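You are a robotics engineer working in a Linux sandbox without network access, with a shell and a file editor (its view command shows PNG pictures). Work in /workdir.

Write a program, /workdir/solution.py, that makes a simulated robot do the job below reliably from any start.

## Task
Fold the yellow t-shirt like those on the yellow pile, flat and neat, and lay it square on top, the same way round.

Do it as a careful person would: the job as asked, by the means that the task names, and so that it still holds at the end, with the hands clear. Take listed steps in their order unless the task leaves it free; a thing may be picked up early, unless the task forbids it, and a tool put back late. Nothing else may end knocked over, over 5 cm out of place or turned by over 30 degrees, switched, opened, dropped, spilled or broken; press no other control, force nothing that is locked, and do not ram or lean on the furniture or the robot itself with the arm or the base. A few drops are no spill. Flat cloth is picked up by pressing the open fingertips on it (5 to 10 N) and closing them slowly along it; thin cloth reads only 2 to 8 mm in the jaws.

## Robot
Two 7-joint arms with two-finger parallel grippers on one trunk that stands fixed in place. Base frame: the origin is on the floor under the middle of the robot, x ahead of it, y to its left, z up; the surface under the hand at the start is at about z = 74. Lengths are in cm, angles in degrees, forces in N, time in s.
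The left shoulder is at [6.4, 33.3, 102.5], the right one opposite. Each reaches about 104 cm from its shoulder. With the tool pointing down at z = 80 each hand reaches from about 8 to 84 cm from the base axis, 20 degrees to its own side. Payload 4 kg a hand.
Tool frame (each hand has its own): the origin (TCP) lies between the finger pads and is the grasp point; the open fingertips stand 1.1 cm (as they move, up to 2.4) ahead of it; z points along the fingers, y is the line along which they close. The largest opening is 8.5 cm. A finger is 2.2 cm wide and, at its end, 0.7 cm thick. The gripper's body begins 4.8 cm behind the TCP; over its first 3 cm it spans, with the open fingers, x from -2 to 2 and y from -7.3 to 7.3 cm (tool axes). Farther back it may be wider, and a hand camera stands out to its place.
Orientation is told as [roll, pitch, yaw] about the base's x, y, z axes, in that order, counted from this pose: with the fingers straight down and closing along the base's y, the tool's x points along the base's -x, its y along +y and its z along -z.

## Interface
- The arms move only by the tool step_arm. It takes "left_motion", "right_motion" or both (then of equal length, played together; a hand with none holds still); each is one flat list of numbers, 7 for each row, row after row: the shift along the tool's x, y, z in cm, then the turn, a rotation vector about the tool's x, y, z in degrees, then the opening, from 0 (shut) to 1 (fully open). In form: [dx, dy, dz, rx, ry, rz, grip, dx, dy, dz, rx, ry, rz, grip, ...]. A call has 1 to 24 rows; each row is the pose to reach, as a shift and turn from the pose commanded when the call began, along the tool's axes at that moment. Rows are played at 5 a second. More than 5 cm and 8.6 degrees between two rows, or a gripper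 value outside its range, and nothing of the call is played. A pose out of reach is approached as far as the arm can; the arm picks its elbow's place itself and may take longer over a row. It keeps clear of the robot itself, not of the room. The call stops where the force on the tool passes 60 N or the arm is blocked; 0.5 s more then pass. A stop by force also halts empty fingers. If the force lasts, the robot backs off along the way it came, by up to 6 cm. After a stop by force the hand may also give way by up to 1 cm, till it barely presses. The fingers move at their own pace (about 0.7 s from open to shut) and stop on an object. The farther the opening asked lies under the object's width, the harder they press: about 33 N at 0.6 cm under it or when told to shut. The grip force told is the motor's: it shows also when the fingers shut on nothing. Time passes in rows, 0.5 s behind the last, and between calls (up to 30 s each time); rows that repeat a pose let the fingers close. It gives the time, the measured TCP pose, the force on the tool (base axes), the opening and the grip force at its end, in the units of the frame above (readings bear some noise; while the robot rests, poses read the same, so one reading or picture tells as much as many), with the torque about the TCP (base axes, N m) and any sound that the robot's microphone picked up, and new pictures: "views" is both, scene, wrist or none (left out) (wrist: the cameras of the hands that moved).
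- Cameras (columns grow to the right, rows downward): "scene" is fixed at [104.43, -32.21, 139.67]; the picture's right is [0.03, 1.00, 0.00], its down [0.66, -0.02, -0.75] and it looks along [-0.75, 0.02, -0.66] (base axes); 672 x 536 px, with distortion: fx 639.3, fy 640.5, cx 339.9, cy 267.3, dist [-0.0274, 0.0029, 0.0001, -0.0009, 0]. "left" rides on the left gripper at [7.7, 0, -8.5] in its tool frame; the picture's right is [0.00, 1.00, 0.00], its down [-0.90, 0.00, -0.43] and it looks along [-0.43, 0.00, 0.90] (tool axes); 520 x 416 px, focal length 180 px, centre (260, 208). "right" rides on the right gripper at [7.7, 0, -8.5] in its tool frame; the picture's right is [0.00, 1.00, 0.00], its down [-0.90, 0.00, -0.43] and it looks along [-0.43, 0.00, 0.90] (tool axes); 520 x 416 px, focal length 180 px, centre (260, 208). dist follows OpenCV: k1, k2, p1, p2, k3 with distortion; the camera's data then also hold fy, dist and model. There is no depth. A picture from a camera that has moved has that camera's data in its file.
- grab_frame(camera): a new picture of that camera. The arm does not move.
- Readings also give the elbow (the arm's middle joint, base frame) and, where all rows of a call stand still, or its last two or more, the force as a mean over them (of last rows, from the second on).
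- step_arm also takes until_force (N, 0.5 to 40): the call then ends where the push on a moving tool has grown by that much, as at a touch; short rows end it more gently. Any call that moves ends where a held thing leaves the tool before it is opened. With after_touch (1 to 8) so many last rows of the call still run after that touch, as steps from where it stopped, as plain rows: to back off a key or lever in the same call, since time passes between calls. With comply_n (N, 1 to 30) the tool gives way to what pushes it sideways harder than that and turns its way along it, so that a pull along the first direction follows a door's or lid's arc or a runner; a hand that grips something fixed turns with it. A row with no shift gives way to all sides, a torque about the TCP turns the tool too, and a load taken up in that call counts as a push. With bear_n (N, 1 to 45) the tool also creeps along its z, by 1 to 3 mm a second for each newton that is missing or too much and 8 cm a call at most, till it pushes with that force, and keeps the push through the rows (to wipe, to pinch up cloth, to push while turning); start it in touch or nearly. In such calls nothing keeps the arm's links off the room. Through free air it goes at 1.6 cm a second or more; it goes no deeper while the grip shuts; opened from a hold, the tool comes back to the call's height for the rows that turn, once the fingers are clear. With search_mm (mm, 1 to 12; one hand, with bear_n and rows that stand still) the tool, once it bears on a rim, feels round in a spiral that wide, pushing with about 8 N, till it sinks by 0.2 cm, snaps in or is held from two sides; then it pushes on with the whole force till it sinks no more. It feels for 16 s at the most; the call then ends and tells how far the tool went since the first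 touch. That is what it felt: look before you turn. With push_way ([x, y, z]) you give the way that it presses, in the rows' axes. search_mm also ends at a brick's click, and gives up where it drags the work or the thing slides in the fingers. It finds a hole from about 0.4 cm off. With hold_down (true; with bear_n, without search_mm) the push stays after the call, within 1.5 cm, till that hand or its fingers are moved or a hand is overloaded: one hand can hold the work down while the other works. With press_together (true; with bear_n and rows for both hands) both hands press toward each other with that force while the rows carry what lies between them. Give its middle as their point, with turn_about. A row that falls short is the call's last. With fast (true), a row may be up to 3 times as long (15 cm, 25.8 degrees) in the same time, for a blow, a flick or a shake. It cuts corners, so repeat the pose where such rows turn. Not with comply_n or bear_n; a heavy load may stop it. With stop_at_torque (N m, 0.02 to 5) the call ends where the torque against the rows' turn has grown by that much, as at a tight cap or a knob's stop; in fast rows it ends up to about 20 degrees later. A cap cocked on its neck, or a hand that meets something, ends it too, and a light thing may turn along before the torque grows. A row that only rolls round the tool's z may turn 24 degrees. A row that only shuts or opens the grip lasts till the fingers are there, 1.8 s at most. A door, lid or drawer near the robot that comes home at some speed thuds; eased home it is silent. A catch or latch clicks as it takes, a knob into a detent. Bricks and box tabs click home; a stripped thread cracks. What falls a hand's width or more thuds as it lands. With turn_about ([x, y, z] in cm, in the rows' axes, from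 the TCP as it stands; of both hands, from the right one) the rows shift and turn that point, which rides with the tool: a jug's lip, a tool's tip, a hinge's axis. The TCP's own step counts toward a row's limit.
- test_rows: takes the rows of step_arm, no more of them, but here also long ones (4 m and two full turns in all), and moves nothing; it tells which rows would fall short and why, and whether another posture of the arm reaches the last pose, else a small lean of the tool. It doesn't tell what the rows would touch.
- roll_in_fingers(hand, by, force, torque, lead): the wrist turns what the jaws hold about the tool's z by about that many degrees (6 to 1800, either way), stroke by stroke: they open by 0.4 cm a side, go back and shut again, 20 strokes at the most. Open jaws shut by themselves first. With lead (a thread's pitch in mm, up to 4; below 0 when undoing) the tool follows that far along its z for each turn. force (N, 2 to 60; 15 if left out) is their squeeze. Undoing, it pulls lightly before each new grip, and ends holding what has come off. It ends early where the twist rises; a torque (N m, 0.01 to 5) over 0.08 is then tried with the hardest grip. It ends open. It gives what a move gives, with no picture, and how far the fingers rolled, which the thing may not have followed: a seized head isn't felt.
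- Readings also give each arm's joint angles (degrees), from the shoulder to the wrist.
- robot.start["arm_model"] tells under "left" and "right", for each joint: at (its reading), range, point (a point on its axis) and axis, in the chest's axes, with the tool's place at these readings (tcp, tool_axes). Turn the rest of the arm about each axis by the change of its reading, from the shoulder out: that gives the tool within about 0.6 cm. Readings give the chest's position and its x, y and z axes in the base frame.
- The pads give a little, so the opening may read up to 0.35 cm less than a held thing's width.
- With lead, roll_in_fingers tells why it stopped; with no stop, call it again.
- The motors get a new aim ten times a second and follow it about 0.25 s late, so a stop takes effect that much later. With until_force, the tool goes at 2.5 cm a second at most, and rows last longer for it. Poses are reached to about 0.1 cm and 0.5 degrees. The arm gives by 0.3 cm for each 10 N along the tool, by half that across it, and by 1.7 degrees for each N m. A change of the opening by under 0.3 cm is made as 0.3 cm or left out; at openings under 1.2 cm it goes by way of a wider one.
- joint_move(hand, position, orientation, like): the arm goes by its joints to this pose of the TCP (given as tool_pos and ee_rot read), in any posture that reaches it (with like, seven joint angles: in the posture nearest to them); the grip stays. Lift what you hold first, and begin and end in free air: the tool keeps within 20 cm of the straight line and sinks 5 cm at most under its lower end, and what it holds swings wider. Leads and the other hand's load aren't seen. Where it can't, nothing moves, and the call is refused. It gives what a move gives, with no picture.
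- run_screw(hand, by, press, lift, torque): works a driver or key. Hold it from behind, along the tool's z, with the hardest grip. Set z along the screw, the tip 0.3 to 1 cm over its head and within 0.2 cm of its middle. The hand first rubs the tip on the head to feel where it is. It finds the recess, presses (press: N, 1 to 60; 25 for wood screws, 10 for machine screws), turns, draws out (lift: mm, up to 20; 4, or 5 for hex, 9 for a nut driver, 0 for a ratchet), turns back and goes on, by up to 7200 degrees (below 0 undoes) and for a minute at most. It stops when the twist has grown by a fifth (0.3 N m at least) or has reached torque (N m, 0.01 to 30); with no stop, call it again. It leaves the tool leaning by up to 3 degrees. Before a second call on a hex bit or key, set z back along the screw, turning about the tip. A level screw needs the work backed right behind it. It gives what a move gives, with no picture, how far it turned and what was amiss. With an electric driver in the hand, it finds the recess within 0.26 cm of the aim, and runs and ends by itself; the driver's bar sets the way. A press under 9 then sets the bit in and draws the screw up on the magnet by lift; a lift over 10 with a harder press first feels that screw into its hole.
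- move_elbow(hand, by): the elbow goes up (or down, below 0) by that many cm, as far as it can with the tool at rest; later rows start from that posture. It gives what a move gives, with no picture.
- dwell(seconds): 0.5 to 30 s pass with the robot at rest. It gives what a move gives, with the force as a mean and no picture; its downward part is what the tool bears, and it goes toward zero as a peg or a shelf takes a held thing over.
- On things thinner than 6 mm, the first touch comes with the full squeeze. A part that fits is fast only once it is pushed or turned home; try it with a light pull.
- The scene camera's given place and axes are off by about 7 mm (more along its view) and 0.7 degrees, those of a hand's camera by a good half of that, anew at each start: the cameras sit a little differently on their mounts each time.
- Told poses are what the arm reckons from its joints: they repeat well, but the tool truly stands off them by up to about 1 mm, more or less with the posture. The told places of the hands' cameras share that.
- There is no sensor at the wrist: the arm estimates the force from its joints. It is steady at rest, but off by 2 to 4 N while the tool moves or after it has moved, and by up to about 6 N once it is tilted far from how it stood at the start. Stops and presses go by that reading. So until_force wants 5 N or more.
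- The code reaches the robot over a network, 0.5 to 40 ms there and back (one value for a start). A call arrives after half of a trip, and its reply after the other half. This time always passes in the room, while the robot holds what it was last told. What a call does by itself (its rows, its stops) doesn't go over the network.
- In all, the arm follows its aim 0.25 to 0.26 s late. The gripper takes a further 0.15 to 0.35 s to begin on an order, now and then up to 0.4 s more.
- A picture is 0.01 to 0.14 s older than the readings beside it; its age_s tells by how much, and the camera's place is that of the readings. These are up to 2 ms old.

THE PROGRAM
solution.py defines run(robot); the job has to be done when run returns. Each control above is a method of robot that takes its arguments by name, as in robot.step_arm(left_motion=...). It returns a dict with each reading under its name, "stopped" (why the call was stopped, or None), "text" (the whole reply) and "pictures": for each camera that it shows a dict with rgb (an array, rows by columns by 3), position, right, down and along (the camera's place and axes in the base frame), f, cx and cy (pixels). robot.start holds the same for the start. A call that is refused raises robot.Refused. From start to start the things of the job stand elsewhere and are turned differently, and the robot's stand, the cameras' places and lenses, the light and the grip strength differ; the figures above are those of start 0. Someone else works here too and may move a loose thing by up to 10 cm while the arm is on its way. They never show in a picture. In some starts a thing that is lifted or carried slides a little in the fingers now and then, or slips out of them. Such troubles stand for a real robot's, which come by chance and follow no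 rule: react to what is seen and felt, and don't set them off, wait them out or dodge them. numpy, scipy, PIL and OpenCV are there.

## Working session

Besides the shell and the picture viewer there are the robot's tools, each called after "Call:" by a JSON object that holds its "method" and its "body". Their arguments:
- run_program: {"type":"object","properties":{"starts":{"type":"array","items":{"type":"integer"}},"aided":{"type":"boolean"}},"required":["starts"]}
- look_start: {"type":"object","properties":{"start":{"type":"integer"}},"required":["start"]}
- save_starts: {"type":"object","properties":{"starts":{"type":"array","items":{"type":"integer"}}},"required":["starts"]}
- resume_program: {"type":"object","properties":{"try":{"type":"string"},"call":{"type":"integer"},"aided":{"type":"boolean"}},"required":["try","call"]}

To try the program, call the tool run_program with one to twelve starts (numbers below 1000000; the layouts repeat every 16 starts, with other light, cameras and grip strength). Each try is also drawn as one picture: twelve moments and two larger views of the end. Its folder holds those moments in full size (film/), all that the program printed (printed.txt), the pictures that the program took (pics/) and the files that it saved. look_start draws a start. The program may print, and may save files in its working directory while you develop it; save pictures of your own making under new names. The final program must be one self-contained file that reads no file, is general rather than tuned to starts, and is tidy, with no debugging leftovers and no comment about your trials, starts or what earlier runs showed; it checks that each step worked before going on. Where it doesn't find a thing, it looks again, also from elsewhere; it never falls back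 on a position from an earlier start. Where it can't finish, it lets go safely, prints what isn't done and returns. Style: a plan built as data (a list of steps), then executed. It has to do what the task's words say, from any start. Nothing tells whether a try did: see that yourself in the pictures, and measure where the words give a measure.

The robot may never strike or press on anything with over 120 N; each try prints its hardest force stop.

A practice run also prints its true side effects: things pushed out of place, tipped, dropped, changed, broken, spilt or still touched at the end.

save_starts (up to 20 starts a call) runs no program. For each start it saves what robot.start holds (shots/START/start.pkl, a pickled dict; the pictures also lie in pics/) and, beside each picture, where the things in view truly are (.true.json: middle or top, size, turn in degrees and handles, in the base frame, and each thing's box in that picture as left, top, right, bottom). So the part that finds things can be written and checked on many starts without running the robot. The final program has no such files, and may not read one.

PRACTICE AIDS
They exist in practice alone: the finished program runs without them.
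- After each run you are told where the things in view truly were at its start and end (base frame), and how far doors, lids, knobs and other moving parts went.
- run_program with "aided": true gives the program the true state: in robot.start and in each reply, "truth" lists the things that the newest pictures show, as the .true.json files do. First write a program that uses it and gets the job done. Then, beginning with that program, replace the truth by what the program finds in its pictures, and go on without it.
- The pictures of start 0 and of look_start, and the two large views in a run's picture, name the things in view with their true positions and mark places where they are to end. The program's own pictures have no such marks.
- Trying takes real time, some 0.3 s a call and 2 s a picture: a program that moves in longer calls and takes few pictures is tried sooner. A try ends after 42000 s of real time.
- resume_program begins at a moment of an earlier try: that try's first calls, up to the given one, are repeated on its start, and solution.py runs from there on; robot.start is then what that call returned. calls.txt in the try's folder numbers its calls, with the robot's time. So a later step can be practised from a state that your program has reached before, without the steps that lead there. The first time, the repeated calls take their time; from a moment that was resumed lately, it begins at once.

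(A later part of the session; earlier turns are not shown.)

```bash
mkdir -p /workdir/dev && cd /workdir && cat > dev/topmap.py <<'E'
import pickle, numpy as np, cv2
def project(cam,P):
    d=P-np.array(cam['position'])
    x=d@np.array(cam['right']); y=d@np.array(cam['down']); z=d@np.array(cam['along'])
    z=np.where(z>1,z,np.nan)
    x=x/z;y=y/z
    if 'dist' in cam:
        k1,k2,p1,p2,k3=cam['dist']; r=x*x+y*y; s=1+k1*r+k2*r*r+k3*r**3
        x,y=x*s+2*p1*x*y+p2*(r+2*x*x),y*s+p1*(r+2*y*y)+2*p2*x*y
    return np.stack([cam['f']*x+cam['cx'],cam.get('fy',cam['f'])*y+cam['cy']],-1)
if __name__=='__main__':
    S=2.2
    xs=np.arange(140,-10,-1/S); ys=np.arange(90,-130,-1/S)
    X,Y=np.meshgrid(xs,ys,indexing='ij'); P=np.stack([X,Y,X*0+74],-1)
    tiles=[]
    for s in [0,4,8,9,10,14,15,5,11]:
        d=pickle.load(open(f'shots/{s}/start.pkl','rb'))
        out=np.zeros(X.shape+(3,),np.uint8); 
        for c in ['left','scene','right']:
            cam=d['pictures'][c]; uv=np.nan_to_num(project(cam,P),nan=-9).astype(np.float32)
            im=cv2.remap(cam['rgb'],uv[...,0],uv[...,1],cv2.INTER_LINEAR)
            hsv=cv2.cvtColor(im,cv2.COLOR_RGB2HSV)
            m=(hsv[...,1]>40)&(hsv[...,2]>70)
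            out[m]=im[m]
        def px(x,y): return (int((90-y)*S),int((140-x)*S))
        for sy,col in((33,(255,0,0)),(-33,(0,128,255))):
            for r in (72,94): cv2.circle(out,px(6.2,sy),int(r*S),col,1)
        cv2.rectangle(out,px(15,45),px(-8,-45),(255,255,255),1)
        cv2.putText(out,str(s),(5,20),0,0.7,(255,255,255),2)
        tiles.append(out)
    W=np.vstack([np.hstack(tiles[i*3:i*3+3]) for i in range(3)])
    cv2.imwrite('pics/top.png',W[...,::-1])
E
python3 dev/topmap.py
```

```text
(no output)
```

View /workdir/pics/top.png

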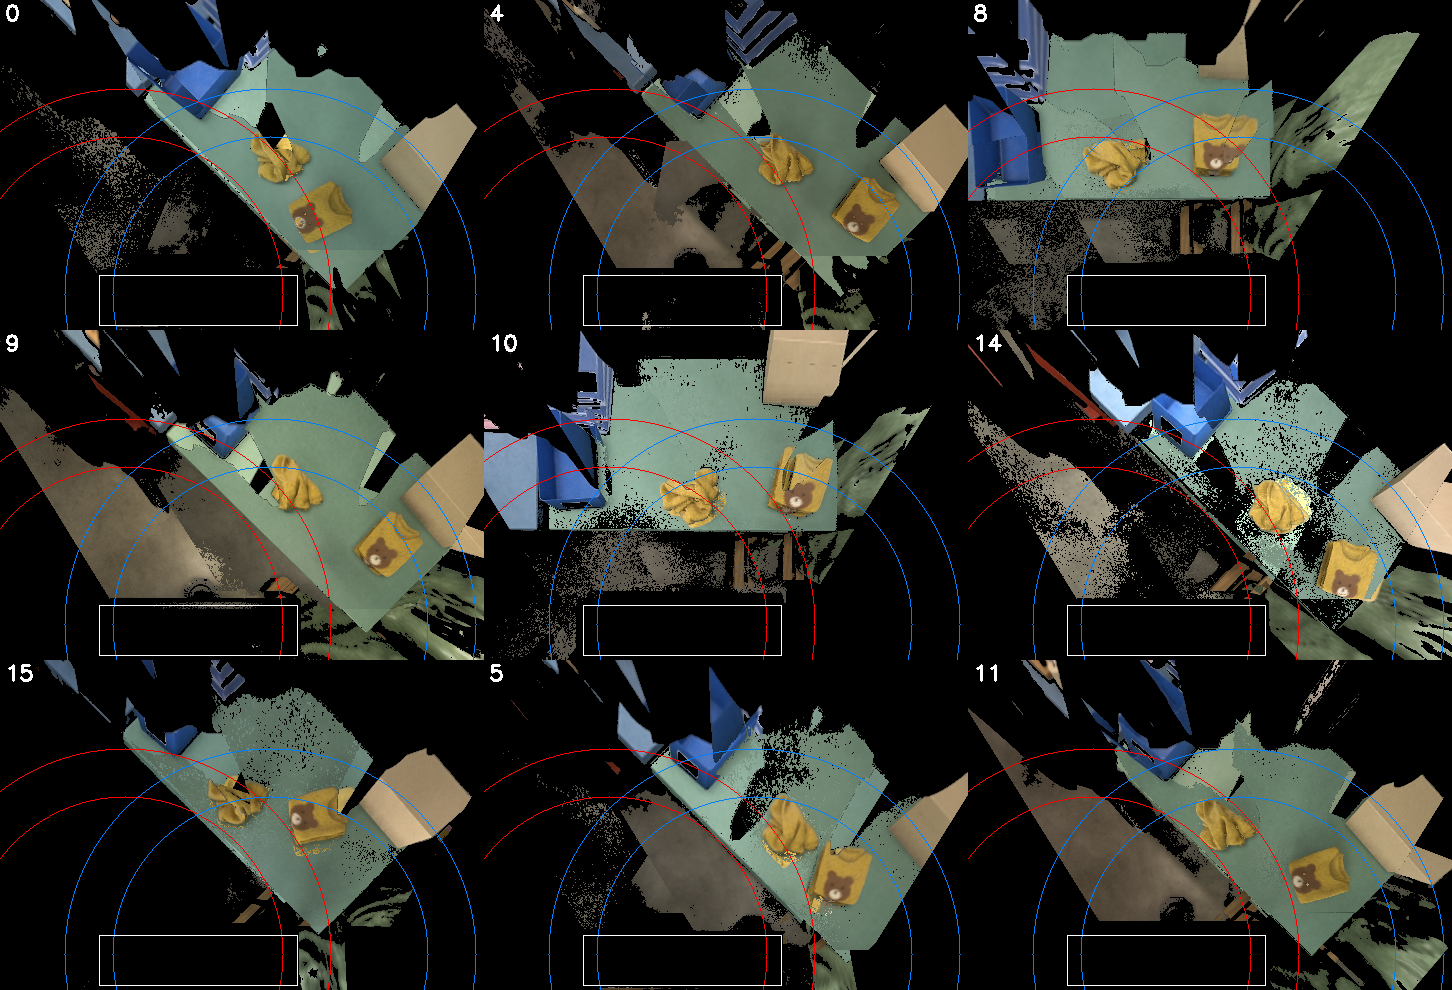

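```bash
cd /workdir && cat > dev/base.py <<'E'
import numpy as np, cv2, time, pickle
from scipy.spatial.transform import Rotation as Rot
R0 = np.diag([-1.0, 1.0, -1.0])
def rot_of(rpy): return Rot.from_euler('xyz', rpy, degrees=True).as_matrix() @ R0
def rpy_of(R): return Rot.from_matrix(R @ R0).as_euler('xyz', degrees=True)
def tool(yaw=0.0, lean=0.0, roll=0.0):
    """yaw: heading; lean: fingers lean out along the heading (camera then below/behind)"""
    return Rot.from_euler('ZYX', [yaw, -lean, roll], degrees=True).as_matrix() @ R0
class Arms:
    def __init__(s, robot):
        s.robot = robot; s.state = dict(robot.start); s.grip = {h: (1.0 if s.state[h+'_width']>8 else 0.0 if s.state[h+'_width']<1.2 else s.state[h+'_width']/8.5) for h in ('left','right')}
        s.n=0
    def pos(s, h): return np.array(s.state[h + '_tool_pos'], float)
    def rot(s, h): return rot_of(s.state[h + '_ee_rot'])
    def note(s, r):
        s.state.update(r); s.n+=1
        return r
    def play(s, paths, **kw):
        """paths: {hand: [(pos,R,grip)...]} one per row"""
        n = len(next(iter(paths.values())))
        for i in range(0, n, 24):
            a = {}
            for h, p in paths.items():
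                p0, Q = s.pos(h), s.rot(h); rows = []
                for q, R, g in p[i:i + 24]:
                    rows += list(Q.T @ (q - p0)) + list(Rot.from_matrix(Q.T @ R).as_rotvec(degrees=True)) + [g]
                    s.grip[h] = g
                a[h + '_motion'] = [float(v) for v in rows]
            r = s.note(s.robot.step_arm(**a, **kw))
            if r['stopped']: print('STOP', r['stopped']); break
        return r
    def move(s, step=4.0, turn=7.5, hold=0, **kw):
        goals = {h: kw.pop(h) for h in ('left', 'right') if h in kw}
        n = 1; G = {}
        for h, g in goals.items():
            q = s.pos(h) if g[0] is None else np.array(g[0], float)
            R = s.rot(h) if len(g) < 2 or g[1] is None else g[1]
            gr = s.grip[h] if len(g) < 3 else g[2]
            w = Rot.from_matrix(R @ s.rot(h).T).as_rotvec()
            G[h] = q, w, gr
            n = max(n, int(np.ceil(np.linalg.norm(q - s.pos(h)) / step)), int(np.ceil(np.degrees(np.linalg.norm(w)) / turn)))
        ts = [(i + 1) / n for i in range(n)] + [1] * hold
        return s.play({h: [(s.pos(h) + t * (q - s.pos(h)), Rot.from_rotvec(t * w).as_matrix() @ s.rot(h), gr) for t in ts] for h, (q, w, gr) in G.items()}, **kw)
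    def show(s, tag=''):
        st=s.state
        print(f"[{s.n}] {tag} t={st['clock']}", *[f"\n    {h[0]}: {st[h+'_tool_pos']} {st[h+'_ee_rot']} F{st[h+'_force']} w{st[h+'_width']} q{st[h+'_joint angles']}" for h in ('left','right')])
    def snap(s, cam):
        r = s.robot.grab_frame(camera=cam); s.n+=1
        for t in r.get('truth',[]) if isinstance(r.get('truth',[]),list) else r['truth'].get('things',[]):
            if t['name']=='yellow t-shirt': print('   truth',t)
        return r['pictures'][cam]
E
cat dev/base.py > solution.py; cat >> solution.py <<'E'
def run(robot):
    A = Arms(robot); t0=time.time()
    print(robot.start.keys())
    sh=[t for t in robot.start['truth'] if t['name']=='yellow t-shirt'][0]
    c=np.array(sh['centre'])
    A.move(right=([c[0],c[1]-3,90],tool(0),0.6), left=([45,35,105],tool(-30),1)); A.show('above')
    r=A.move(right=([c[0],c[1]-3,74],),step=1.0,until_force=6); A.show('touch'); print(r['text'])
    p=A.pos('right');R=A.rot('right')
    r=A.play({'right':[(p,R,g) for g in list(np.linspace(.6,0,8))+[0,0,0]]},bear_n=7); A.show('shut'); print(r['text'])
    A.snap('right')
    A.move(right=([c[0],c[1]-3,135],)); A.show('lift')
    A.move(left=([45,25,100],tool(-55,65))); A.show('look')
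    A.snap('left');A.snap('scene');A.snap('right')
    print(time.time()-t0)
E
```

```text
(no output)
```

Call:
{"method": "run_program", "body": {"starts": [10], "aided": true}}

```text
start 10: the program ran to its end; ended at 24 s after 9 calls; force stops 0; side effects: wj tee is still touched; picture: runs/002_start10/film.png
truly, at the start (base frame, cm): yellow t-shirt middle [63.4, -6.5, 76.6], its own corners (two of the hem, then the upper outer ends) [[65.2, -7.0, 74.1], [61.5, -1.5, 74.1], [59.1, 2.0, 74.5], [70.4, -13.5, 74.1]], the middle of its top edge [62.7, 5.0, 74.1], 24% lying open; folded yellow t-shirt middle [67.7, -48.5, 79.2], turned -105.0 degrees; folded yellow t-shirt middle [68.5, -49.4, 77.1], turned -104.0 degrees; folded yellow t-shirt middle [68.0, -48.6, 75.0], turned -106.0 degrees
truly, at the end (base frame, cm): yellow t-shirt middle [64.2, -9.4, 100.3], its own corners (two of the hem, then the upper outer ends) [[66.3, -14.3, 88.2], [63.6, -8.4, 92.3], [61.6, -8.1, 91.9], [69.7, -11.8, 96.0]], the middle of its top edge [63.6, -2.5, 91.5], 13% lying open; returns tray middle [74.0, 47.0, 77.5], turned -86.0 degrees
[-0.24, 3.95, 1.01]
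left_torque: [-0.61, 0.19, 0.09]
left_width: 8.5
left_grasp_force: 0.2
left_joint angles: [-54.0, 37.0, -88.8, 91.1, 37.0, 88.2, 174.2]
left_elbow: [19.6, 53.81, 136.5]
right_tool_pos: [63.48, -9.41, 77.67]
right_ee_rot: [0.3, -0.4, 0.2]
right_force: [-0.6, 0.7, 7.1]
right_mean force: [-0.23, 0.78, 6.76]
right_torque: [0.02, 0.16, -0.07]
right_width: 0.86
right_grasp_force: 9.5
right_joint angles: [2.0, 67.0, -50.5, 64.0, 49.6, 68.6, 130.3]
right_elbow: [44.6, -32.4, 119.31]
right joints allow a turn about the tool's z of: [360.0, -50.0]
chest position: [0.0, -0.0, 102.48]
chest axes: [[1.0, 0.0, 0.0002], [0.0, 1.0, 0.0], [-0.0002, 0.0, 1.0]]
   truth {'name': 'yellow t-shirt', 'centre': [63.5, -6.7, 75.6], 'corners': [[64.4, -16.7, 74.5], [74.5, -15.4, 74.9], [64.4, 5.6, 74.4], [52.2, -3.5, 74.4]], 'top_z': 80.1, 'own_corners': [[65.7, -6.7, 74.1], [61.4, -1.3, 74.1], [59.0, 1.8, 74.8], [70.6, -13.6, 74.1]], 'lies_open': 0.24, 'neck': [62.5, 5.1, 74.2]}
[5] lift t=21.1 
    l: [44.98, 34.94, 105.01] [0.0, -0.2, -29.8] F[-0.2, 3.6, 0.9] w8.5 q[-54.0, 37.0, -88.8, 91.1, 37.0, 88.2, 174.2] 
    r: [63.54, -9.31, 110.39] [0.1, -0.2, 0.1] F[-1.2, -0.2, -1.3] w0.74 q[19.7, 55.9, -41.6, 8.4, 38.4, 117.4, 154.1]
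[6] look t=23.8 
    l: [44.96, 24.93, 100.02] [0.3, -65.2, -55.5] F[-2.4, -0.7, -1.5] w8.5 q[-76.7, 88.9, -113.7, 134.5, 79.6, 41.0, 172.2] 
    r: [63.55, -9.34, 110.4] [0.1, -0.3, 0.1] F[-2.0, -1.0, 0.8] w0.74 q[19.5, 55.7, -41.8, 9.1, 38.4, 117.1, 153.9]
   truth {'name': 'yellow t-shirt', 'centre': [64.2, -9.4, 100.3], 'corners': [[67.3, -17.3, 102.2], [71.7, -5.3, 100.8], [60.1, -2.6, 89.9], [56.2, -10.3, 91.7]], 'top_z': 110.1, 'own_corners': [[66.3, -14.3, 88.2], [63.6, -8.4, 92.3], [61.6, -8.1, 91.9], [69.7, -11.8, 96.0]], 'lies_open': 0.13, 'neck': [63.6, -2.5, 91.5]}
   truth {'name': 'yellow t-shirt', 'centre': [64.2, -9.4, 100.3], 'corners': [[67.3, -17.3, 102.2], [71.7, -5.3, 100.8], [60.1, -2.6, 89.9], [56.2, -10.4, 91.7]], 'top_z': 110.1, 'own_corners': [[66.3, -14.3, 88.2], [63.6, -8.4, 92.3], [61.6, -8.1, 91.9], [69.7, -11.8, 96.0]], 'lies_open': 0.13, 'neck': [63.6, -2.5, 91.5]}
   truth {'name': 'yellow t-shirt', 'centre': [64.2, -9.4, 100.3], 'corners': [[67.3, -17.3, 102.2], [71.6, -5.3, 100.8], [60.1, -2.6, 89.9], [56.2, -10.4, 91.7]], 'top_z': 110.1, 'own_corners': [[66.3, -14.3, 88.2], [63.6, -8.4, 92.3], [61.6, -8.1, 91.9], [69.7, -11.8, 96.0]], 'lies_open': 0.13, 'neck': [63.6, -2.5, 91.5]}
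522.0384919643402
```

```bash
cd /workdir; ls -R runs | head -60; cat runs/002_start10/calls.txt; head -c 3000 runs/002_start10/printed.txt
```

```text
runs:
002_start10

runs/002_start10:
calls.txt
film
film.png
pics
printed.txt
solution.py

runs/002_start10/film:
00_0s.png
01_0s.png
02_9s.png
03_9s.png
04_17s.png
05_17s.png
06_24s.png
07_24s.png
08_24s.png
09_24s.png
10_24s.png
11_24s.png

runs/002_start10/pics:
000_left.json
000_left.png
000_right.json
000_right.png
000_scene.json
000_scene.png
006_right.json
006_right.png
010_left.json
010_left.png
011_scene.json
011_scene.png
012_right.json
012_right.png
1 2.7 s step_arm
2 8.7 s step_arm
3 17.5 s step_arm
4 17.5 s grab_frame
5 21.1 s step_arm
6 23.8 s step_arm
7 23.9 s grab_frame
8 23.9 s grab_frame
9 23.9 s grab_frame
dict_keys(['stopped', 'text', 'clock', 'left_tool_pos', 'left_ee_rot', 'left_force', 'left_torque', 'left_width', 'left_grasp_force', 'left_joint angles', 'left_elbow', 'right_tool_pos', 'right_ee_rot', 'right_force', 'right_torque', 'right_width', 'right_grasp_force', 'right_joint angles', 'right_elbow', 'chest position', 'chest axes', 'truth', 'pictures', 'arm_model'])
[1] above t=2.7 
    l: [44.97, 34.93, 105.02] [0.0, -0.2, -29.9] F[0.0, 4.0, 0.6] w8.5 q[-54.0, 37.0, -88.8, 91.1, 37.0, 88.2, 174.2] 
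    r: [63.4, -9.56, 90.11] [0.0, -0.1, -0.1] F[-0.9, -1.8, -0.1] w5.11 q[2.7, 58.9, -54.0, 56.1, 44.3, 82.5, 134.6]
STOP stopped in row 15 (right hand): the force on the tool changed by as much as was asked; the commanded pose now lies on the row's line, as far along as the tool got
[2] touch t=8.7 
    l: [44.96, 34.94, 105.02] [0.0, -0.2, -29.8] F[-0.3, 3.9, 1.1] w8.5 q[-54.0, 37.0, -88.8, 91.1, 37.0, 88.2, 174.2] 
    r: [63.43, -9.45, 77.82] [0.2, 0.0, 0.0] F[-0.8, 0.3, 3.1] w5.15 q[2.0, 67.1, -50.6, 63.5, 49.4, 69.4, 130.4]
clock: 8.7
left_tool_pos: [44.96, 34.94, 105.02]
left_ee_rot: [0.0, -0.2, -29.8]
left_force: [-0.3, 3.9, 1.1]
left_torque: [-0.63, 0.21, 0.09]
left_width: 8.5
left_grasp_force: 0.1
left_joint angles: [-54.0, 37.0, -88.8, 91.1, 37.0, 88.2, 174.2]
left_elbow: [19.6, 53.81, 136.5]
right_tool_pos: [63.43, -9.45, 77.82]
right_ee_rot: [0.2, 0.0, 0.0]
right_force: [-0.8, 0.3, 3.1]
right_torque: [-0.01, 0.22, 0.02]
right_width: 5.15
right_grasp_force: 0.1
right_joint angles: [2.0, 67.1, -50.6, 63.5, 49.4, 69.4, 130.4]
right_elbow: [44.6, -32.4, 119.31]
right joints allow a turn about the tool's z of: [360.0, -50.0]
chest position: [0.0, -0.0, 102.48]
chest axes: [[1.0, 0.0, 0.0001], [0.0, 1.0, 0.0], [-0.0001, 0.0, 1.0]]
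stopped in row 15 (right hand): the force on the tool changed by as much as was asked; the commanded pose now lies on the row's line, as far along as the tool got
[3] shut t=17.5 
    l: [44.96, 34.95, 105.02] [0.0, -0.2, -29.8] F[-0.2, 3.8, 0.9] w8.5 q[-54.0, 37.0, -88.8, 91.1, 37.0, 88.2, 174.2] 
    r: [63.48, -9.41, 77.67] [0.3, -0.4, 0.2] F[-0.6, 0.7, 7.1] w0.86 q[2.0, 67.0, -50.5, 64.0, 49.6, 68.6, 130.3]
clock: 17.5
left_tool_pos: [44.96, 34.95, 105.02]
left_ee_rot: [0.0, -0.2, -29.8]
left_force: [-0.2, 3.8, 0.9]
left_mean force: [-0.24, 3.95, 1.01]
left_torque: [-0.61, 0.19, 0.09]
left_width: 8.5
left_grasp_force: 0.2
left_joint angles: [-54.0, 37.0, -88.8, 91.1, 37.0, 88.2, 174.2]
left_elbow: [19.6, 53.81, 136.5]
right_tool_pos: [63.48, -9.41, 77.67]
right_ee_rot: [0.3, -0.4, 0.2]
right_force: [-0.6, 0.7, 7.1]
right_mean force: [-0.23, 0.78, 6.76]
right_torque: [0.02, 0.16, -0.07]
right_width: 0.86
right_grasp_force: 9.5
right_joint angles: [2.0, 67.0, -50.5, 64.0, 49.6, 68.6, 130.3]
right_elbow: [44.6, -32.4, 119.31]
right joints allow a turn about the tool's z of: [360.0, -50.0]
chest position: [0.0, -0.0, 102.48]
chest axes: [[1.0, 0.0, 0.0002], [0.0, 1.0, 0.0], [-0.0002, 0.0, 1.0]]
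   truth {'name': 
```

View /workdir/runs/002_start10/film.png

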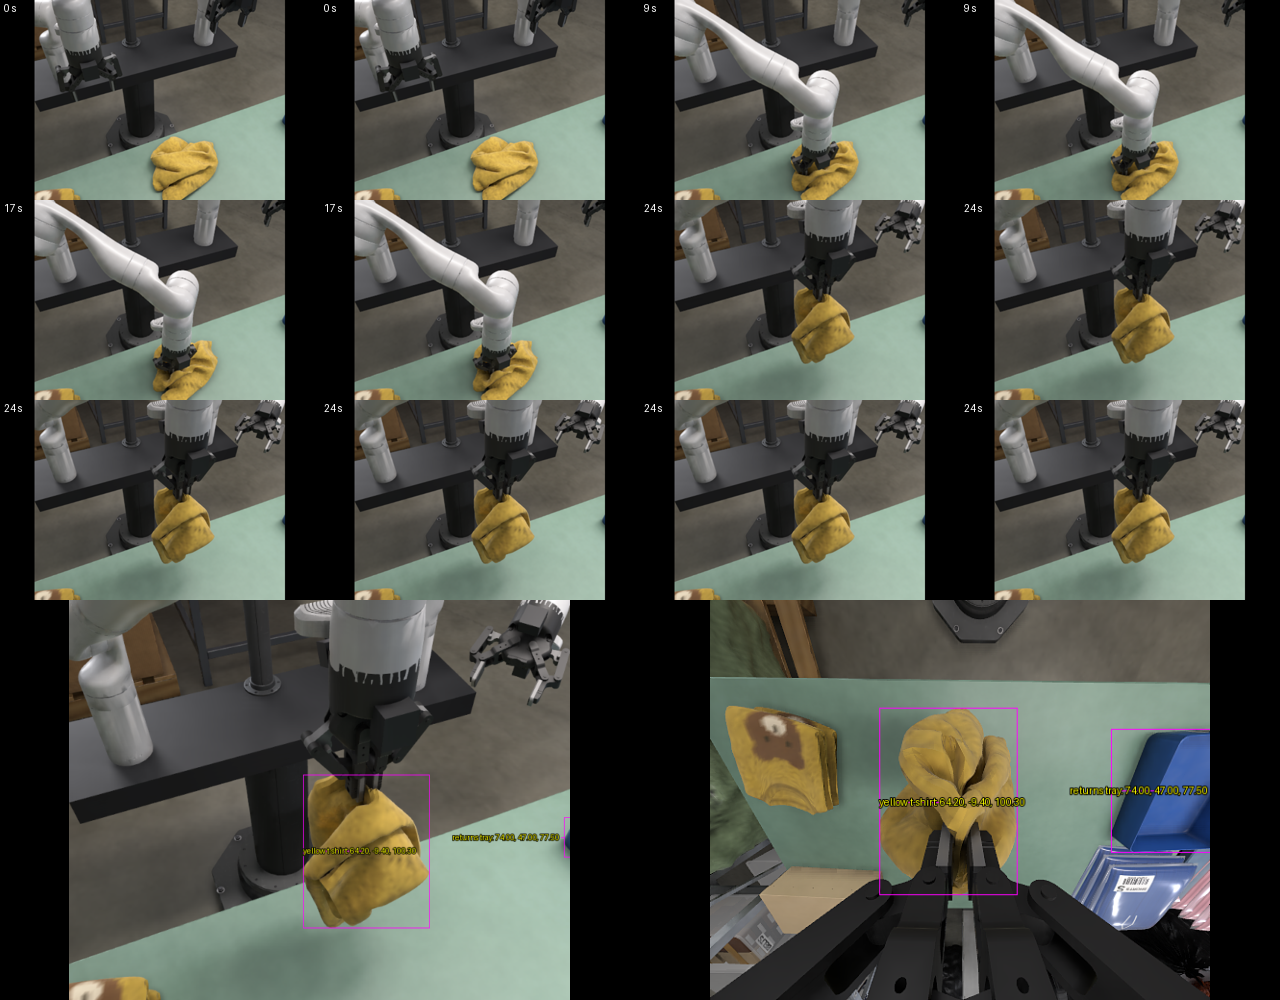

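```bash
which gcc g++ cc clang tcc rustc go as ld; python3 --version; pip list 2>/dev/null; free -g; lscpu | head -20; df -h /workdir
```

```text
Python 3.13.15
               total        used        free      shared  buff/cache   available
Mem:               3           0           3           0           0           3
Swap:              0           0           0
Filesystem      Size  Used Avail Use% Mounted on
/dev/vda        252G  1.4G   80G   2% /which: no gcc in (/usr/local/sbin:/usr/local/bin:/usr/sbin:/usr/bin:/sbin:/bin)
which: no g++ in (/usr/local/sbin:/usr/local/bin:/usr/sbin:/usr/bin:/sbin:/bin)
which: no cc in (/usr/local/sbin:/usr/local/bin:/usr/sbin:/usr/bin:/sbin:/bin)
which: no clang in (/usr/local/sbin:/usr/local/bin:/usr/sbin:/usr/bin:/sbin:/bin)
which: no tcc in (/usr/local/sbin:/usr/local/bin:/usr/sbin:/usr/bin:/sbin:/bin)
which: no rustc in (/usr/local/sbin:/usr/local/bin:/usr/sbin:/usr/bin:/sbin:/bin)
which: no go in (/usr/local/sbin:/usr/local/bin:/usr/sbin:/usr/bin:/sbin:/bin)
which: no as in (/usr/local/sbin:/usr/local/bin:/usr/sbin:/usr/bin:/sbin:/bin)
which: no ld in (/usr/local/sbin:/usr/local/bin:/usr/sbin:/usr/bin:/sbin:/bin)
bash: lscpu: command not found
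```

View /workdir/pics/v.png

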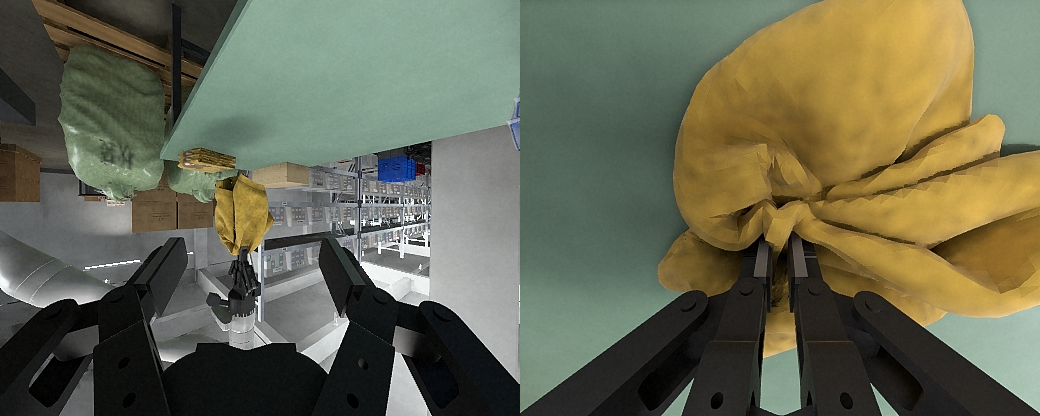

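```bash
cd /workdir && python3 -c "import mujoco; print(mujoco.__version__)"
cat > dev/base.py <<'E'
import numpy as np, cv2, time, pickle
from scipy.spatial.transform import Rotation as Rot
R0 = np.diag([-1.0, 1.0, -1.0]); R1 = np.diag([1.0, -1.0, -1.0])
SH={'left':np.array([6.2,33.1,102.5]),'right':np.array([6.2,-33.1,102.5])}
def rot_of(rpy): return Rot.from_euler('xyz', rpy, degrees=True).as_matrix() @ R0
def rpy_of(R): return Rot.from_matrix(R @ R0).as_euler('xyz', degrees=True)
def tool(head=0.0, lean=0.0, spin=0.0):
    return Rot.from_euler('ZYZ', [head, -lean, spin], degrees=True).as_matrix() @ R1
def bearing(h,p): return float(np.degrees(np.arctan2(p[1]-SH[h][1],p[0]-SH[h][0])))
def stretch(h,p,R): return float(np.linalg.norm(np.array(p)-31*R[:,2]-SH[h]))
def need_lean(h,p,head=None,lim=71.0):
    head=bearing(h,p) if head is None else head
    for l in range(0,120,2):
        if stretch(h,p,tool(head,l))<=lim: return l
    return None
def tip(w): 
    s=0.637-(8.5-w)/2/5.715
    return 1.1+5.715*(np.sqrt(1-s*s)-0.771)
class Arms:
    def __init__(s, robot):
        s.robot = robot; s.state = dict(robot.start); s.grip = {h: (1.0 if s.state[h+'_width']>8 else 0.0 if s.state[h+'_width']<1.5 else s.state[h+'_width']/8.5) for h in ('left','right')}
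        s.n=0; s.t=time.time(); s.c=s.state['clock']; s.truth=None
        s.note_truth(robot.start)
    def note_truth(s,r):
        for t in r.get('truth',[]):
            if t['name']=='yellow t-shirt': s.truth=t
    def pos(s, h): return np.array(s.state[h + '_tool_pos'], float)
    def rot(s, h): return rot_of(s.state[h + '_ee_rot'])
    def note(s, r):
        s.state.update(r); s.n+=1
        return r
    def play(s, paths, **kw):
        n = len(next(iter(paths.values())))
        for i in range(0, n, 24):
            a = {}
            for h, p in paths.items():
                p0, Q = s.pos(h), s.rot(h); rows = []
                for q, R, g in p[i:i + 24]:
                    rows += list(Q.T @ (q - p0)) + list(Rot.from_matrix(Q.T @ R).as_rotvec(degrees=True)) + [g]
                    s.grip[h] = g
                a[h + '_motion'] = [float(v) for v in rows]
            r = s.note(s.robot.step_arm(**a, **kw))
            if r['stopped']: print('STOP', r['stopped'][:110]); break
        return r
    def legs(s, ways, step=4.5, turn=8.0, hold=0, **kw):
        """ways: list of {hand:(pos,R,grip)}; None keeps"""
        if kw.get('fast') and step==4.5: step,turn=13,22
        hands={h for w in ways for h in w if h in SH}
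        cur={h:(s.pos(h),s.rot(h),s.grip[h]) for h in hands}; P={h:[] for h in hands}
        for w in ways:
            n=w.get('n',1); G={}
            for h in hands:
                g=tuple(w.get(h,()))+(None,)*3
                q=cur[h][0] if g[0] is None else np.array(g[0],float); R=cur[h][1] if g[1] is None else g[1]; gr=cur[h][2] if g[2] is None else g[2]
                v=Rot.from_matrix(R@cur[h][1].T).as_rotvec(); G[h]=q,R,gr,v
                n=max(n,int(np.ceil(np.linalg.norm(q-cur[h][0])/w.get('step',step))),int(np.ceil(np.degrees(np.linalg.norm(v))/turn)))
            for h,(q,R,gr,v) in G.items():
                p0,Q,g0=cur[h]
                P[h]+=[(p0+t*(q-p0),Rot.from_rotvec(t*v).as_matrix()@Q,g0+t*(gr-g0)) for t in (np.arange(n)+1)/n]
                cur[h]=q,R,gr
        for h in hands: P[h]+=[P[h][-1]]*hold
        return s.play(P,**kw)
    def move(s, **kw):
        return s.legs([{h: kw.pop(h) for h in ('left', 'right') if h in kw}],**kw)
    def show(s, tag='', hands=('left','right')):
        st=s.state
        print(f"[{s.n}] {tag} t={st['clock']} (+{st['clock']-s.c:.1f}s, real {time.time()-s.t:.0f}s)", *[f"\n    {h[0]}: {st[h+'_tool_pos']} {st[h+'_ee_rot']} F{st[h+'_force']} w{st[h+'_width']} q{[round(q) for q in st[h+'_joint angles']]}" for h in hands])
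        s.t=time.time(); s.c=st['clock']
    def snap(s, cam):
        r = s.robot.grab_frame(camera=cam); s.n+=1
        s.note_truth(r)
        return r['pictures'][cam]
    def tell(s):
        t=s.truth; print('   truth',t['own_corners'],'neck',t['neck'],'open',t['lies_open'],'top',t['top_z'])
    def turn_out(s,h,p,lean,grip=None):
        """go to the camera-outside posture the way that brings joint 7 to its middle"""
        q7=s.state[h+'_joint angles'][6]
        mid=Rot.from_rotvec([0,0,-q7*0.6],degrees=True).as_matrix()
        return [{h:((s.pos(h)+p)/2,s.rot(h)@mid,grip)},{h:(p,tool(bearing(h,p),lean),grip)}]
E
cat dev/base.py > solution.py; cat >> solution.py <<'E'
def run(robot):
    A = Arms(robot); print('wall',time.time())
    T=A.truth; c=np.array(T['centre']); neck=np.array(T['neck'])
    key=tuple(np.round(c[:2],1))
    var={(63.4,-6.5):0,(59.9,-32.5):1,(63.8,-27.7):2,(63.3,-42.4):3}[key]
    a=(neck-c)[:2]; a/=np.linalg.norm(a); b=np.array([a[1],-a[0]])
    p={0:neck[:2]-2*a, 1:c[:2]-8*a+8.5*b, 2:np.array(T['own_corners'][2][:2]), 3:c[:2]-9*b+1*a}[var]
    h='right'; p=np.array([*p,76.4]); lean=need_lean(h,p+[0,0,10]); R=tool(bearing(h,p),lean); print(var,p,lean)
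    wr=A.turn_out(h,p+[0,0,14],lean,0.45); wl=A.turn_out('left',np.array([50,22,108.]),60)
    A.legs([{**x,**y} for x,y in zip(wr,wl)],fast=True); A.show('above')
    A.snap('right'); A.show('snap',())
    A.move(right=(p+[0,0,2.5],R)); A.show('down',[h])
    A.move(right=(p+[0,0,-1],R),step=.5,until_force=6); A.show('touch',[h])
    A.legs([{h:(None,None,0),'n':5}],hold=2); A.show('shut',[h])
    hang=np.array([64,-12,136.]) if var==0 else np.array([62,-32,136.])
    A.legs([{h:(p+[0,0,15],)},{h:(hang,tool(bearing(h,hang),75))}]); A.show('lift',[h])
    A.snap('left');A.snap('right'); A.tell(); A.show('snap',())
    A.legs([{h:(hang+[0,0,dz],)} for dz in (10,-4,10,-4,10,-4,0,0,0)],fast=True,step=14.5); A.show('shake',[h])
    A.snap('left');A.snap('scene'); A.tell(); print('wall',time.time())
E
```

```text
3.10.0
```

Call:
{"method": "run_program", "body": {"starts": [10,2,11,3], "aided": true}}

```text
start 10: the program crashed; ended at 4 s after 5 calls; force stops 0; side effects: none; picture: runs/003_start10/film.png
truly, at the start (base frame, cm): yellow t-shirt middle [63.4, -6.5, 76.6], its own corners (two of the hem, then the upper outer ends) [[65.2, -7.0, 74.1], [61.5, -1.5, 74.1], [59.1, 2.0, 74.5], [70.4, -13.5, 74.1]], the middle of its top edge [62.7, 5.0, 74.1], 24% lying open; folded yellow t-shirt middle [67.7, -48.5, 79.2], turned -105.0 degrees; folded yellow t-shirt middle [68.5, -49.4, 77.1], turned -104.0 degrees; folded yellow t-shirt middle [68.0, -48.6, 75.0], turned -106.0 degrees
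truly, at the end (base frame, cm): yellow t-shirt middle [63.4, -6.5, 76.6], its own corners (two of the hem, then the upper outer ends) [[65.2, -7.0, 74.1], [61.5, -1.5, 74.1], [59.1, 2.0, 74.5], [70.4, -13.5, 74.1]], the middle of its top edge [62.7, 5.0, 74.1], 24% lying open; folded yellow t-shirt middle [67.7, -48.5, 79.2], turned -105.0 degrees; folded yellow t-shirt middle [68.5, -49.4, 77.1], turned -104.0 degrees; folded yellow t-shirt middle [68.0, -48.6, 75.0], turned -106.0 degrees
wall 1798563174.7915332
0 [62.82151423  3.00369484 76.4       ] 0
[1] above t=2.3 (+2.3s, real 9s) 
    l: [46.68, 18.62, 107.92] [0.1, 0.0, 80.9] F[-0.5, 1.3, 1.3] w8.5 q[19, 17, 0, 80, 0, 83, 80] 
    r: [53.99, -13.71, 96.88] [-0.1, -0.2, 68.8] F[-1.0, -1.9, 0.5] w3.82 q[-8, 77, -116, 77, 82, 117, 175]
[2] snap t=2.3 (+0.0s, real 1s)
[3] down t=3.1 (+0.8s, real 3s) 
    r: [53.95, -13.57, 96.82] [-0.2, -0.2, 68.8] F[-0.9, -1.0, -0.1] w3.82 q[-8, 77, -116, 77, 82, 117, 175]
Traceback (most recent call last):
  File "solution.py", line 92, in run
    A.move(right=(p+[0,0,-1],R),step=.5,until_force=6); A.show('touch',[h])
    ~~~~~~^^^^^^^^^^^^^^^^^^^^^^^^^^^^^^^^^^^^^^^^^^^^
  File "solution.py", line 64, in move
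    return s.legs([{h: kw.pop(h) for h in ('left', 'right') if h in kw}],**kw)
           ~~~~~~^^^^^^^^^^^^^^^^^^^^^^^^^^^^^^^^^^^^^^^^^^^^^^^^^^^^^^^^^^^^^
  File "solution.py", line 62, in legs
    return s.play(P,**kw)
           ~~~~~~^^^^^^^^
  File "solution.py", line 42, in play
    r = s.note(s.robot.step_arm(**a, **kw))
               ~~~~~~~~~~~~~~~~^^^^^^^^^^^
Refused: row 1 steps farther than a row can; nothing moved

start 2: the program crashed; ended at 4 s after 5 calls; force stops 0; side effects: none; picture: runs/003_start2/film.png
truly, at the start (base frame, cm): yellow t-shirt middle [59.9, -32.5, 76.6], its own corners (two of the hem, then the upper outer ends) [[61.1, -34.0, 74.1], [61.3, -27.3, 74.1], [61.4, -23.1, 74.5], [61.4, -42.3, 74.1]], the middle of its top edge [66.1, -22.9, 74.1], 24% lying open; folded yellow t-shirt middle [42.4, -68.7, 79.2], turned -168.0 degrees; folded yellow t-shirt middle [42.5, -69.3, 77.1], turned -167.0 degrees; folded yellow t-shirt middle [42.9, -68.6, 75.0], turned -170.0 degrees
truly, at the end (base frame, cm): yellow t-shirt middle [59.9, -32.5, 76.6], its own corners (two of the hem, then the upper outer ends) [[61.1, -34.0, 74.1], [61.3, -27.3, 74.1], [61.4, -23.1, 74.5], [61.4, -42.3, 74.1]], the middle of its top edge [66.1, -22.9, 74.1], 24% lying open; folded yellow t-shirt middle [42.4, -68.7, 79.2], turned -168.0 degrees; folded yellow t-shirt middle [42.5, -69.3, 77.1], turned -167.0 degrees; folded yellow t-shirt middle [42.9, -68.6, 75.0], turned -170.0 degrees
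wall 1798563174.8210175
1 [ 62.70013126 -43.83178119  76.4       ] 0
[1] above t=2.8 (+2.8s, real 14s) 
    l: [52.15, 10.37, 107.38] [-0.1, 0.3, 87.1] F[-1.6, -0.1, -0.2] w8.51 q[47, 31, 40, 65, -20, 90, 82] 
    r: [51.38, -50.72, 95.65] [0.1, 0.1, -73.9] F[-0.1, 0.0, -0.2] w3.8 q[16, 75, 118, 87, -75, 118, -175]
[2] snap t=2.8 (+0.0s, real 1s)
[3] down t=3.5 (+0.7s, real 3s) 
    r: [51.27, -50.71, 95.56] [0.1, 0.2, -74.4] F[1.6, -0.6, -0.5] w3.8 q[16, 75, 118, 88, -75, 118, -175]
Traceback (most recent call last):
  File "solution.py", line 92, in run
    A.move(right=(p+[0,0,-1],R),step=.5,until_force=6); A.show('touch',[h])
    ~~~~~~^^^^^^^^^^^^^^^^^^^^^^^^^^^^^^^^^^^^^^^^^^^^
  File "solution.py", line 64, in move
    return s.legs([{h: kw.pop(h) for h in ('left', 'right') if h in kw}],**kw)
           ~~~~~~^^^^^^^^^^^^^^^^^^^^^^^^^^^^^^^^^^^^^^^^^^^^^^^^^^^^^^^^^^^^^
  File "solution.py", line 62, in legs
    return s.play(P,**kw)
           ~~~~~~^^^^^^^^
  File "solution.py", line 42, in play
    r = s.note(s.robot.step_arm(**a, **kw))
               ~~~~~~~~~~~~~~~~^^^^^^^^^^^
Refused: row 1 steps farther than a row can; nothing moved

start 11: the program crashed; ended at 5 s after 5 calls; force stops 0; side effects: none; picture: runs/003_start11/film.png
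truly, at the start (base frame, cm): yellow t-shirt middle [63.8, -27.7, 76.6], its own corners (two of the hem, then the upper outer ends) [[64.4, -29.5, 74.1], [66.7, -23.2, 74.1], [68.1, -19.2, 74.5], [62.2, -37.5, 74.1]], the middle of its top edge [72.7, -20.4, 74.1], 24% lying open; folded yellow t-shirt middle [42.6, -68.3, 79.2], turned -164.0 degrees; folded yellow t-shirt middle [42.8, -68.9, 77.1], turned -163.0 degrees; folded yellow t-shirt middle [43.1, -68.1, 75.0], turned -165.0 degrees
truly, at the end (base frame, cm): yellow t-shirt middle [63.8, -27.7, 76.6], its own corners (two of the hem, then the upper outer ends) [[64.4, -29.5, 74.1], [66.7, -23.2, 74.1], [68.1, -19.2, 74.5], [62.2, -37.5, 74.1]], the middle of its top edge [72.7, -20.4, 74.1], 24% lying open; folded yellow t-shirt middle [42.6, -68.3, 79.2], turned -164.0 degrees; folded yellow t-shirt middle [42.8, -68.9, 77.1], turned -163.0 degrees; folded yellow t-shirt middle [43.1, -68.1, 75.0], turned -165.0 degrees
wall 1798563174.819251
2 [ 68.1 -19.2  76.4] 0
[1] above t=3.0 (+3.0s, real 13s) 
    l: [47.81, 7.48, 105.19] [0.0, 0.1, 80.5] F[0.1, 0.1, 1.1] w8.53 q[42, 25, 18, 74, -8, 82, 75] 
    r: [55.52, -43.4, 96.76] [0.1, -0.3, -60.9] F[0.3, 0.0, -2.0] w3.84 q[24, 74, 117, 82, -76, 117, -175]
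[2] snap t=3.0 (+0.0s, real 1s)
[3] down t=3.8 (+0.8s, real 4s) 
    r: [55.47, -43.39, 96.69] [0.4, -0.2, -61.2] F[0.5, 0.2, -0.1] w3.84 q[24, 74, 116, 83, -76, 117, -175]
Traceback (most recent call last):
  File "solution.py", line 92, in run
    A.move(right=(p+[0,0,-1],R),step=.5,until_force=6); A.show('touch',[h])
    ~~~~~~^^^^^^^^^^^^^^^^^^^^^^^^^^^^^^^^^^^^^^^^^^^^
  File "solution.py", line 64, in move
    return s.legs([{h: kw.pop(h) for h in ('left', 'right') if h in kw}],**kw)
           ~~~~~~^^^^^^^^^^^^^^^^^^^^^^^^^^^^^^^^^^^^^^^^^^^^^^^^^^^^^^^^^^^^^
  File "solution.py", line 62, in legs
    return s.play(P,**kw)
           ~~~~~~^^^^^^^^
  File "solution.py", line 42, in play
    r = s.note(s.robot.step_arm(**a, **kw))
               ~~~~~~~~~~~~~~~~^^^^^^^^^^^
Refused: row 1 steps farther than a row can; nothing moved

start 3: the program crashed; ended at 4 s after 5 calls; force stops 0; side effects: none; picture: runs/003_start3/film.png
truly, at the start (base frame, cm): yellow t-shirt middle [63.3, -42.4, 76.6], its own corners (two of the hem, then the upper outer ends) [[64.6, -43.8, 74.1], [64.2, -37.1, 74.1], [63.9, -32.9, 74.5], [65.8, -52.0, 74.1]], the middle of its top edge [68.6, -32.2, 74.1], 24% lying open; folded yellow t-shirt middle [50.3, -70.9, 79.2], turned -141.0 degrees; folded yellow t-shirt middle [50.5, -72.1, 77.1], turned -140.0 degrees; folded yellow t-shirt middle [50.3, -71.4, 75.0], turned -143.0 degrees
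truly, at the end (base frame, cm): yellow t-shirt middle [63.3, -42.4, 76.6], its own corners (two of the hem, then the upper outer ends) [[64.6, -43.8, 74.1], [64.2, -37.1, 74.1], [63.9, -32.9, 74.5], [65.8, -52.0, 74.1]], the middle of its top edge [68.6, -32.2, 74.1], 24% lying open; folded yellow t-shirt middle [50.3, -70.9, 79.2], turned -141.0 degrees; folded yellow t-shirt middle [50.5, -72.1, 77.1], turned -140.0 degrees; folded yellow t-shirt middle [50.3, -71.4, 75.0], turned -143.0 degrees
wall 1798563176.753815
3 [ 55.77484604 -37.36293162  76.4       ] 0
[1] above t=2.4 (+2.4s, real 11s) 
    l: [47.52, 6.59, 109.01] [-0.1, 0.4, 76.0] F[-1.6, -0.7, 0.0] w8.51 q[39, 25, 12, 67, -5, 89, 76] 
    r: [48.55, -48.02, 101.17] [0.1, -0.3, -74.7] F[1.3, -0.9, 0.6] w3.87 q[21, 68, 119, 88, -66, 117, -175]
[2] snap t=2.4 (+0.0s, real 1s)
[3] down t=3.1 (+0.7s, real 3s) 
    r: [48.51, -48.04, 101.04] [0.1, -0.2, -75.2] F[1.8, -0.6, 0.5] w3.87 q[21, 68, 119, 89, -66, 117, -176]
Traceback (most recent call last):
  File "solution.py", line 92, in run
    A.move(right=(p+[0,0,-1],R),step=.5,until_force=6); A.show('touch',[h])
    ~~~~~~^^^^^^^^^^^^^^^^^^^^^^^^^^^^^^^^^^^^^^^^^^^^
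  File "solution.py", line 64, in move
    return s.legs([{h: kw.pop(h) for h in ('left', 'right') if h in kw}],**kw)
           ~~~~~~^^^^^^^^^^^^^^^^^^^^^^^^^^^^^^^^^^^^^^^^^^^^^^^^^^^^^^^^^^^^^
  File "solution.py", line 62, in legs
    return s.play(P,**kw)
           ~~~~~~^^^^^^^^
  File "solution.py", line 42, in play
    r = s.note(s.robot.step_arm(**a, **kw))
               ~~~~~~~~~~~~~~~~^^^^^^^^^^^
Refused: row 1 steps farther than a row can; nothing moved
```

```bash
cd /workdir && cat > dev/mock.py <<'E'
"""Kinematic stand-in for the robot: checks row limits, reach and joint ranges."""
import numpy as np, pickle, copy
from scipy.spatial.transform import Rotation as Rot
R0=np.diag([-1.,1,-1])
class Refused(Exception): pass
class Kin:
    def __init__(s,m,chest):
        s.q0=np.radians(m['at']); s.P=np.array(m['point'])+chest; s.A=np.array(m['axis'],float); s.A/=np.linalg.norm(s.A,axis=1)[:,None]
        s.t=np.array(m['tcp'])+chest; s.R=Rot.from_matrix(np.array(m['tool_axes']).T).as_matrix(); s.lim=np.radians(m['range'])
    def fk(s,q):
        R=np.eye(3); t=np.zeros(3); P=[];A=[]
        Q=Rot.from_rotvec(s.A*(q-s.q0)[:,None]).as_matrix()
        for i in range(7):
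            P.append(R@s.P[i]+t); A.append(R@s.A[i])
            t=t+R@(s.P[i]-Q[i]@s.P[i]); R=R@Q[i]
        return R@s.t+t,R@s.R,np.array(P),np.array(A)
    def ik(s,q,p,R,it=30):
        q=q.copy()
        for k in range(it):
            t,Q,P,A=s.fk(q)
            e=np.r_[(p-t)/30,Rot.from_matrix(R@Q.T).as_rotvec()]
            J=np.vstack([np.cross(A,t-P).T/30,A.T])
            Ji=J.T@np.linalg.inv(J@J.T+2e-3*np.eye(6))
            dq=Ji@e
            if k<2: dq+=(np.eye(7)-Ji@J)@(-0.05*q*np.array([0,0,1,0,1,0,0.3]))
            dq*=min(1,0.3/np.abs(dq).max())
            q=np.clip(q+dq,s.lim[:,0],s.lim[:,1])
            if k>2 and np.abs(e).max()<5e-4: break
        t,Q,P,A=s.fk(q)
        return q,np.linalg.norm(p-t),np.degrees(Rot.from_matrix(R@Q.T).magnitude())
class Mock:
    Refused=Refused
    def __init__(s,start,world=None):
        import json
        s.start=pickle.load(open(f'/workdir/shots/{start}/start.pkl','rb'))
        seen={}
        for c in ['scene','left','right']:
            for t in json.load(open(f'/workdir/shots/{start}/pics/000_{c}.true.json'))['things']:
                t.pop('box',None); seen[json.dumps(t)]=t
        s.start['truth']=list(seen.values())
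        s.K={h:Kin(s.start['arm_model'][h],np.array(s.start['chest position'])) for h in('left','right')}
        s.q={h:s.K[h].q0.copy() for h in s.K}; s.w={h:8.5 for h in s.K}; s.t=0; s.short=0; s.world=world; s.calls=0; s.mingap=99
    def pose(s,h): return s.K[h].fk(s.q[h])[:2]
    def reply(s,stopped=None):
        s.calls+=1
        r={'stopped':stopped,'text':'','clock':round(s.t,1),'pictures':{},'truth':s.start['truth']}
        for h in s.K:
            p,R,P,A=s.K[h].fk(s.q[h])
            r[h+'_tool_pos']=[float(v) for v in p.round(2)]; r[h+'_ee_rot']=[float(v) for v in Rot.from_matrix(R@R0).as_euler('xyz',degrees=True).round(1)]
            r[h+'_force']=r[h+'_mean force']=[0,0,0]; r[h+'_width']=max(s.w[h],0.4); r[h+'_joint angles']=[float(v) for v in np.degrees(s.q[h]).round(1)]; r[h+'_elbow']=list(P[3]); r[h+'_grasp_force']=0
        return r
    def gap(s):
        pts={}
        for h in s.K:
            p,R,P,A=s.K[h].fk(s.q[h]); c=[P[1],P[3],P[5],p-5*R[:,2]]
            pts[h]=np.vstack([np.linspace(c[i],c[i+1],10) for i in range(3)])
        return np.linalg.norm(pts['left'][:,None]-pts['right'][None],axis=2).min()
    def step_arm(s,left_motion=None,right_motion=None,fast=False,until_force=None,views=None,**kw):
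        M={h:np.array(m,float).reshape(-1,7) for h,m in(('left',left_motion),('right',right_motion)) if m is not None}
        n={len(m) for m in M.values()}; assert len(n)==1; n=n.pop(); assert 1<=n<=24
        k=3 if fast else 1; P0={h:s.pose(h) for h in M}
        for h,m in M.items():
            assert np.isfinite(m).all()
            d=np.linalg.norm(np.diff(np.vstack([np.zeros(3),m[:,:3]]),axis=0),axis=1)
            Rs=Rot.from_rotvec(np.vstack([np.zeros(3),m[:,3:6]]),degrees=True); a=np.degrees((Rs[:-1].inv()*Rs[1:]).magnitude())
            if d.max()>5*k or a.max()>8.6*k or m[:,6].min()<0 or m[:,6].max()>1: raise Refused(f'row too far {d.max():.1f} {a.max():.1f}')
        stopped=None
        for i in range(n):
            s.t+=0.2
            for h,m in M.items():
                p=P0[h][0]+P0[h][1]@m[i,:3]; R=P0[h][1]@Rot.from_rotvec(m[i,3:6],degrees=True).as_matrix()
                s.q[h],ep,er=s.K[h].ik(s.q[h],p,R); s.w[h]=8.5*m[i,6]
                if ep>0.5 or er>2:
                    print(f'  MOCK: {h} row {i+1}/{n} short by {ep:.1f} cm {er:.0f} deg at {p.round()} q={np.degrees(s.q[h]).round()}'); s.short+=1; stopped='short'
                if until_force and p[2]-2.2*-R[2,2]-1.1*abs(R[2,0])<74: stopped='the force on the tool changed by as much as was asked'
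            g=s.gap(); s.mingap=min(s.mingap,g)
            if g<11: print(f'  MOCK: arms {g:.1f} apart')
            if s.world: s.world.step(s)
            if stopped: break
        s.t+=0.5
        return s.reply(stopped)
    def dwell(s,seconds): s.t+=seconds; return s.reply()
    def test_rows(s,**kw): return s.reply()
    def grab_frame(s,camera):
        r=s.reply()
        if camera=='scene': r['pictures']={'scene':s.start['pictures']['scene']}; return r
        p,R=s.pose(camera)
        cam=dict(position=p+R@[7.7,0,-8.5],right=R[:,1],down=R@[-.902,0,-.431],along=R@[-.431,0,.902],f=180.5,cx=260.,cy=208.)
        cam['rgb']=s.world.render(cam) if s.world else np.zeros((416,520,3),np.uint8)
        r['pictures']={camera:cam}; return r
E
python3 - <<'E'
import pickle,sys,numpy as np,cv2
sys.path.insert(0,'dev')
from topmap import project
from base import rot_of
out=[]
for s,h in((14,'left'),(9,'right'),(7,'right')):
    d=pickle.load(open(f'shots/{s}/start.pkl','rb')); cam=d['pictures']['scene']; p=np.array(d[h+'_tool_pos']);R=rot_of(d[h+'_ee_rot'])
    X,Z=np.meshgrid(np.arange(-15,15,.075),np.arange(-28,6,.075))
    uv=project(cam,p+X[...,None]*R[:,0]+Z[...,None]*R[:,2]).astype(np.float32)
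    im=cv2.remap(cam['rgb'],uv[...,0],uv[...,1],cv2.INTER_CUBIC); im=(255*(im/255.)**.55).astype(np.uint8)
    for x in range(-15,15,5): cv2.line(im,(int((x+15)/.075),0),(int((x+15)/.075),999),(255,0,0),1)
    for z in range(-25,6,5): cv2.line(im,(0,int((z+28)/.075)),(999,int((z+28)/.075)),(255,0,0),1)
    out.append(im)
cv2.imwrite('pics/v.png',np.hstack(out)[...,::-1])
E
```

```text
(no output)
```

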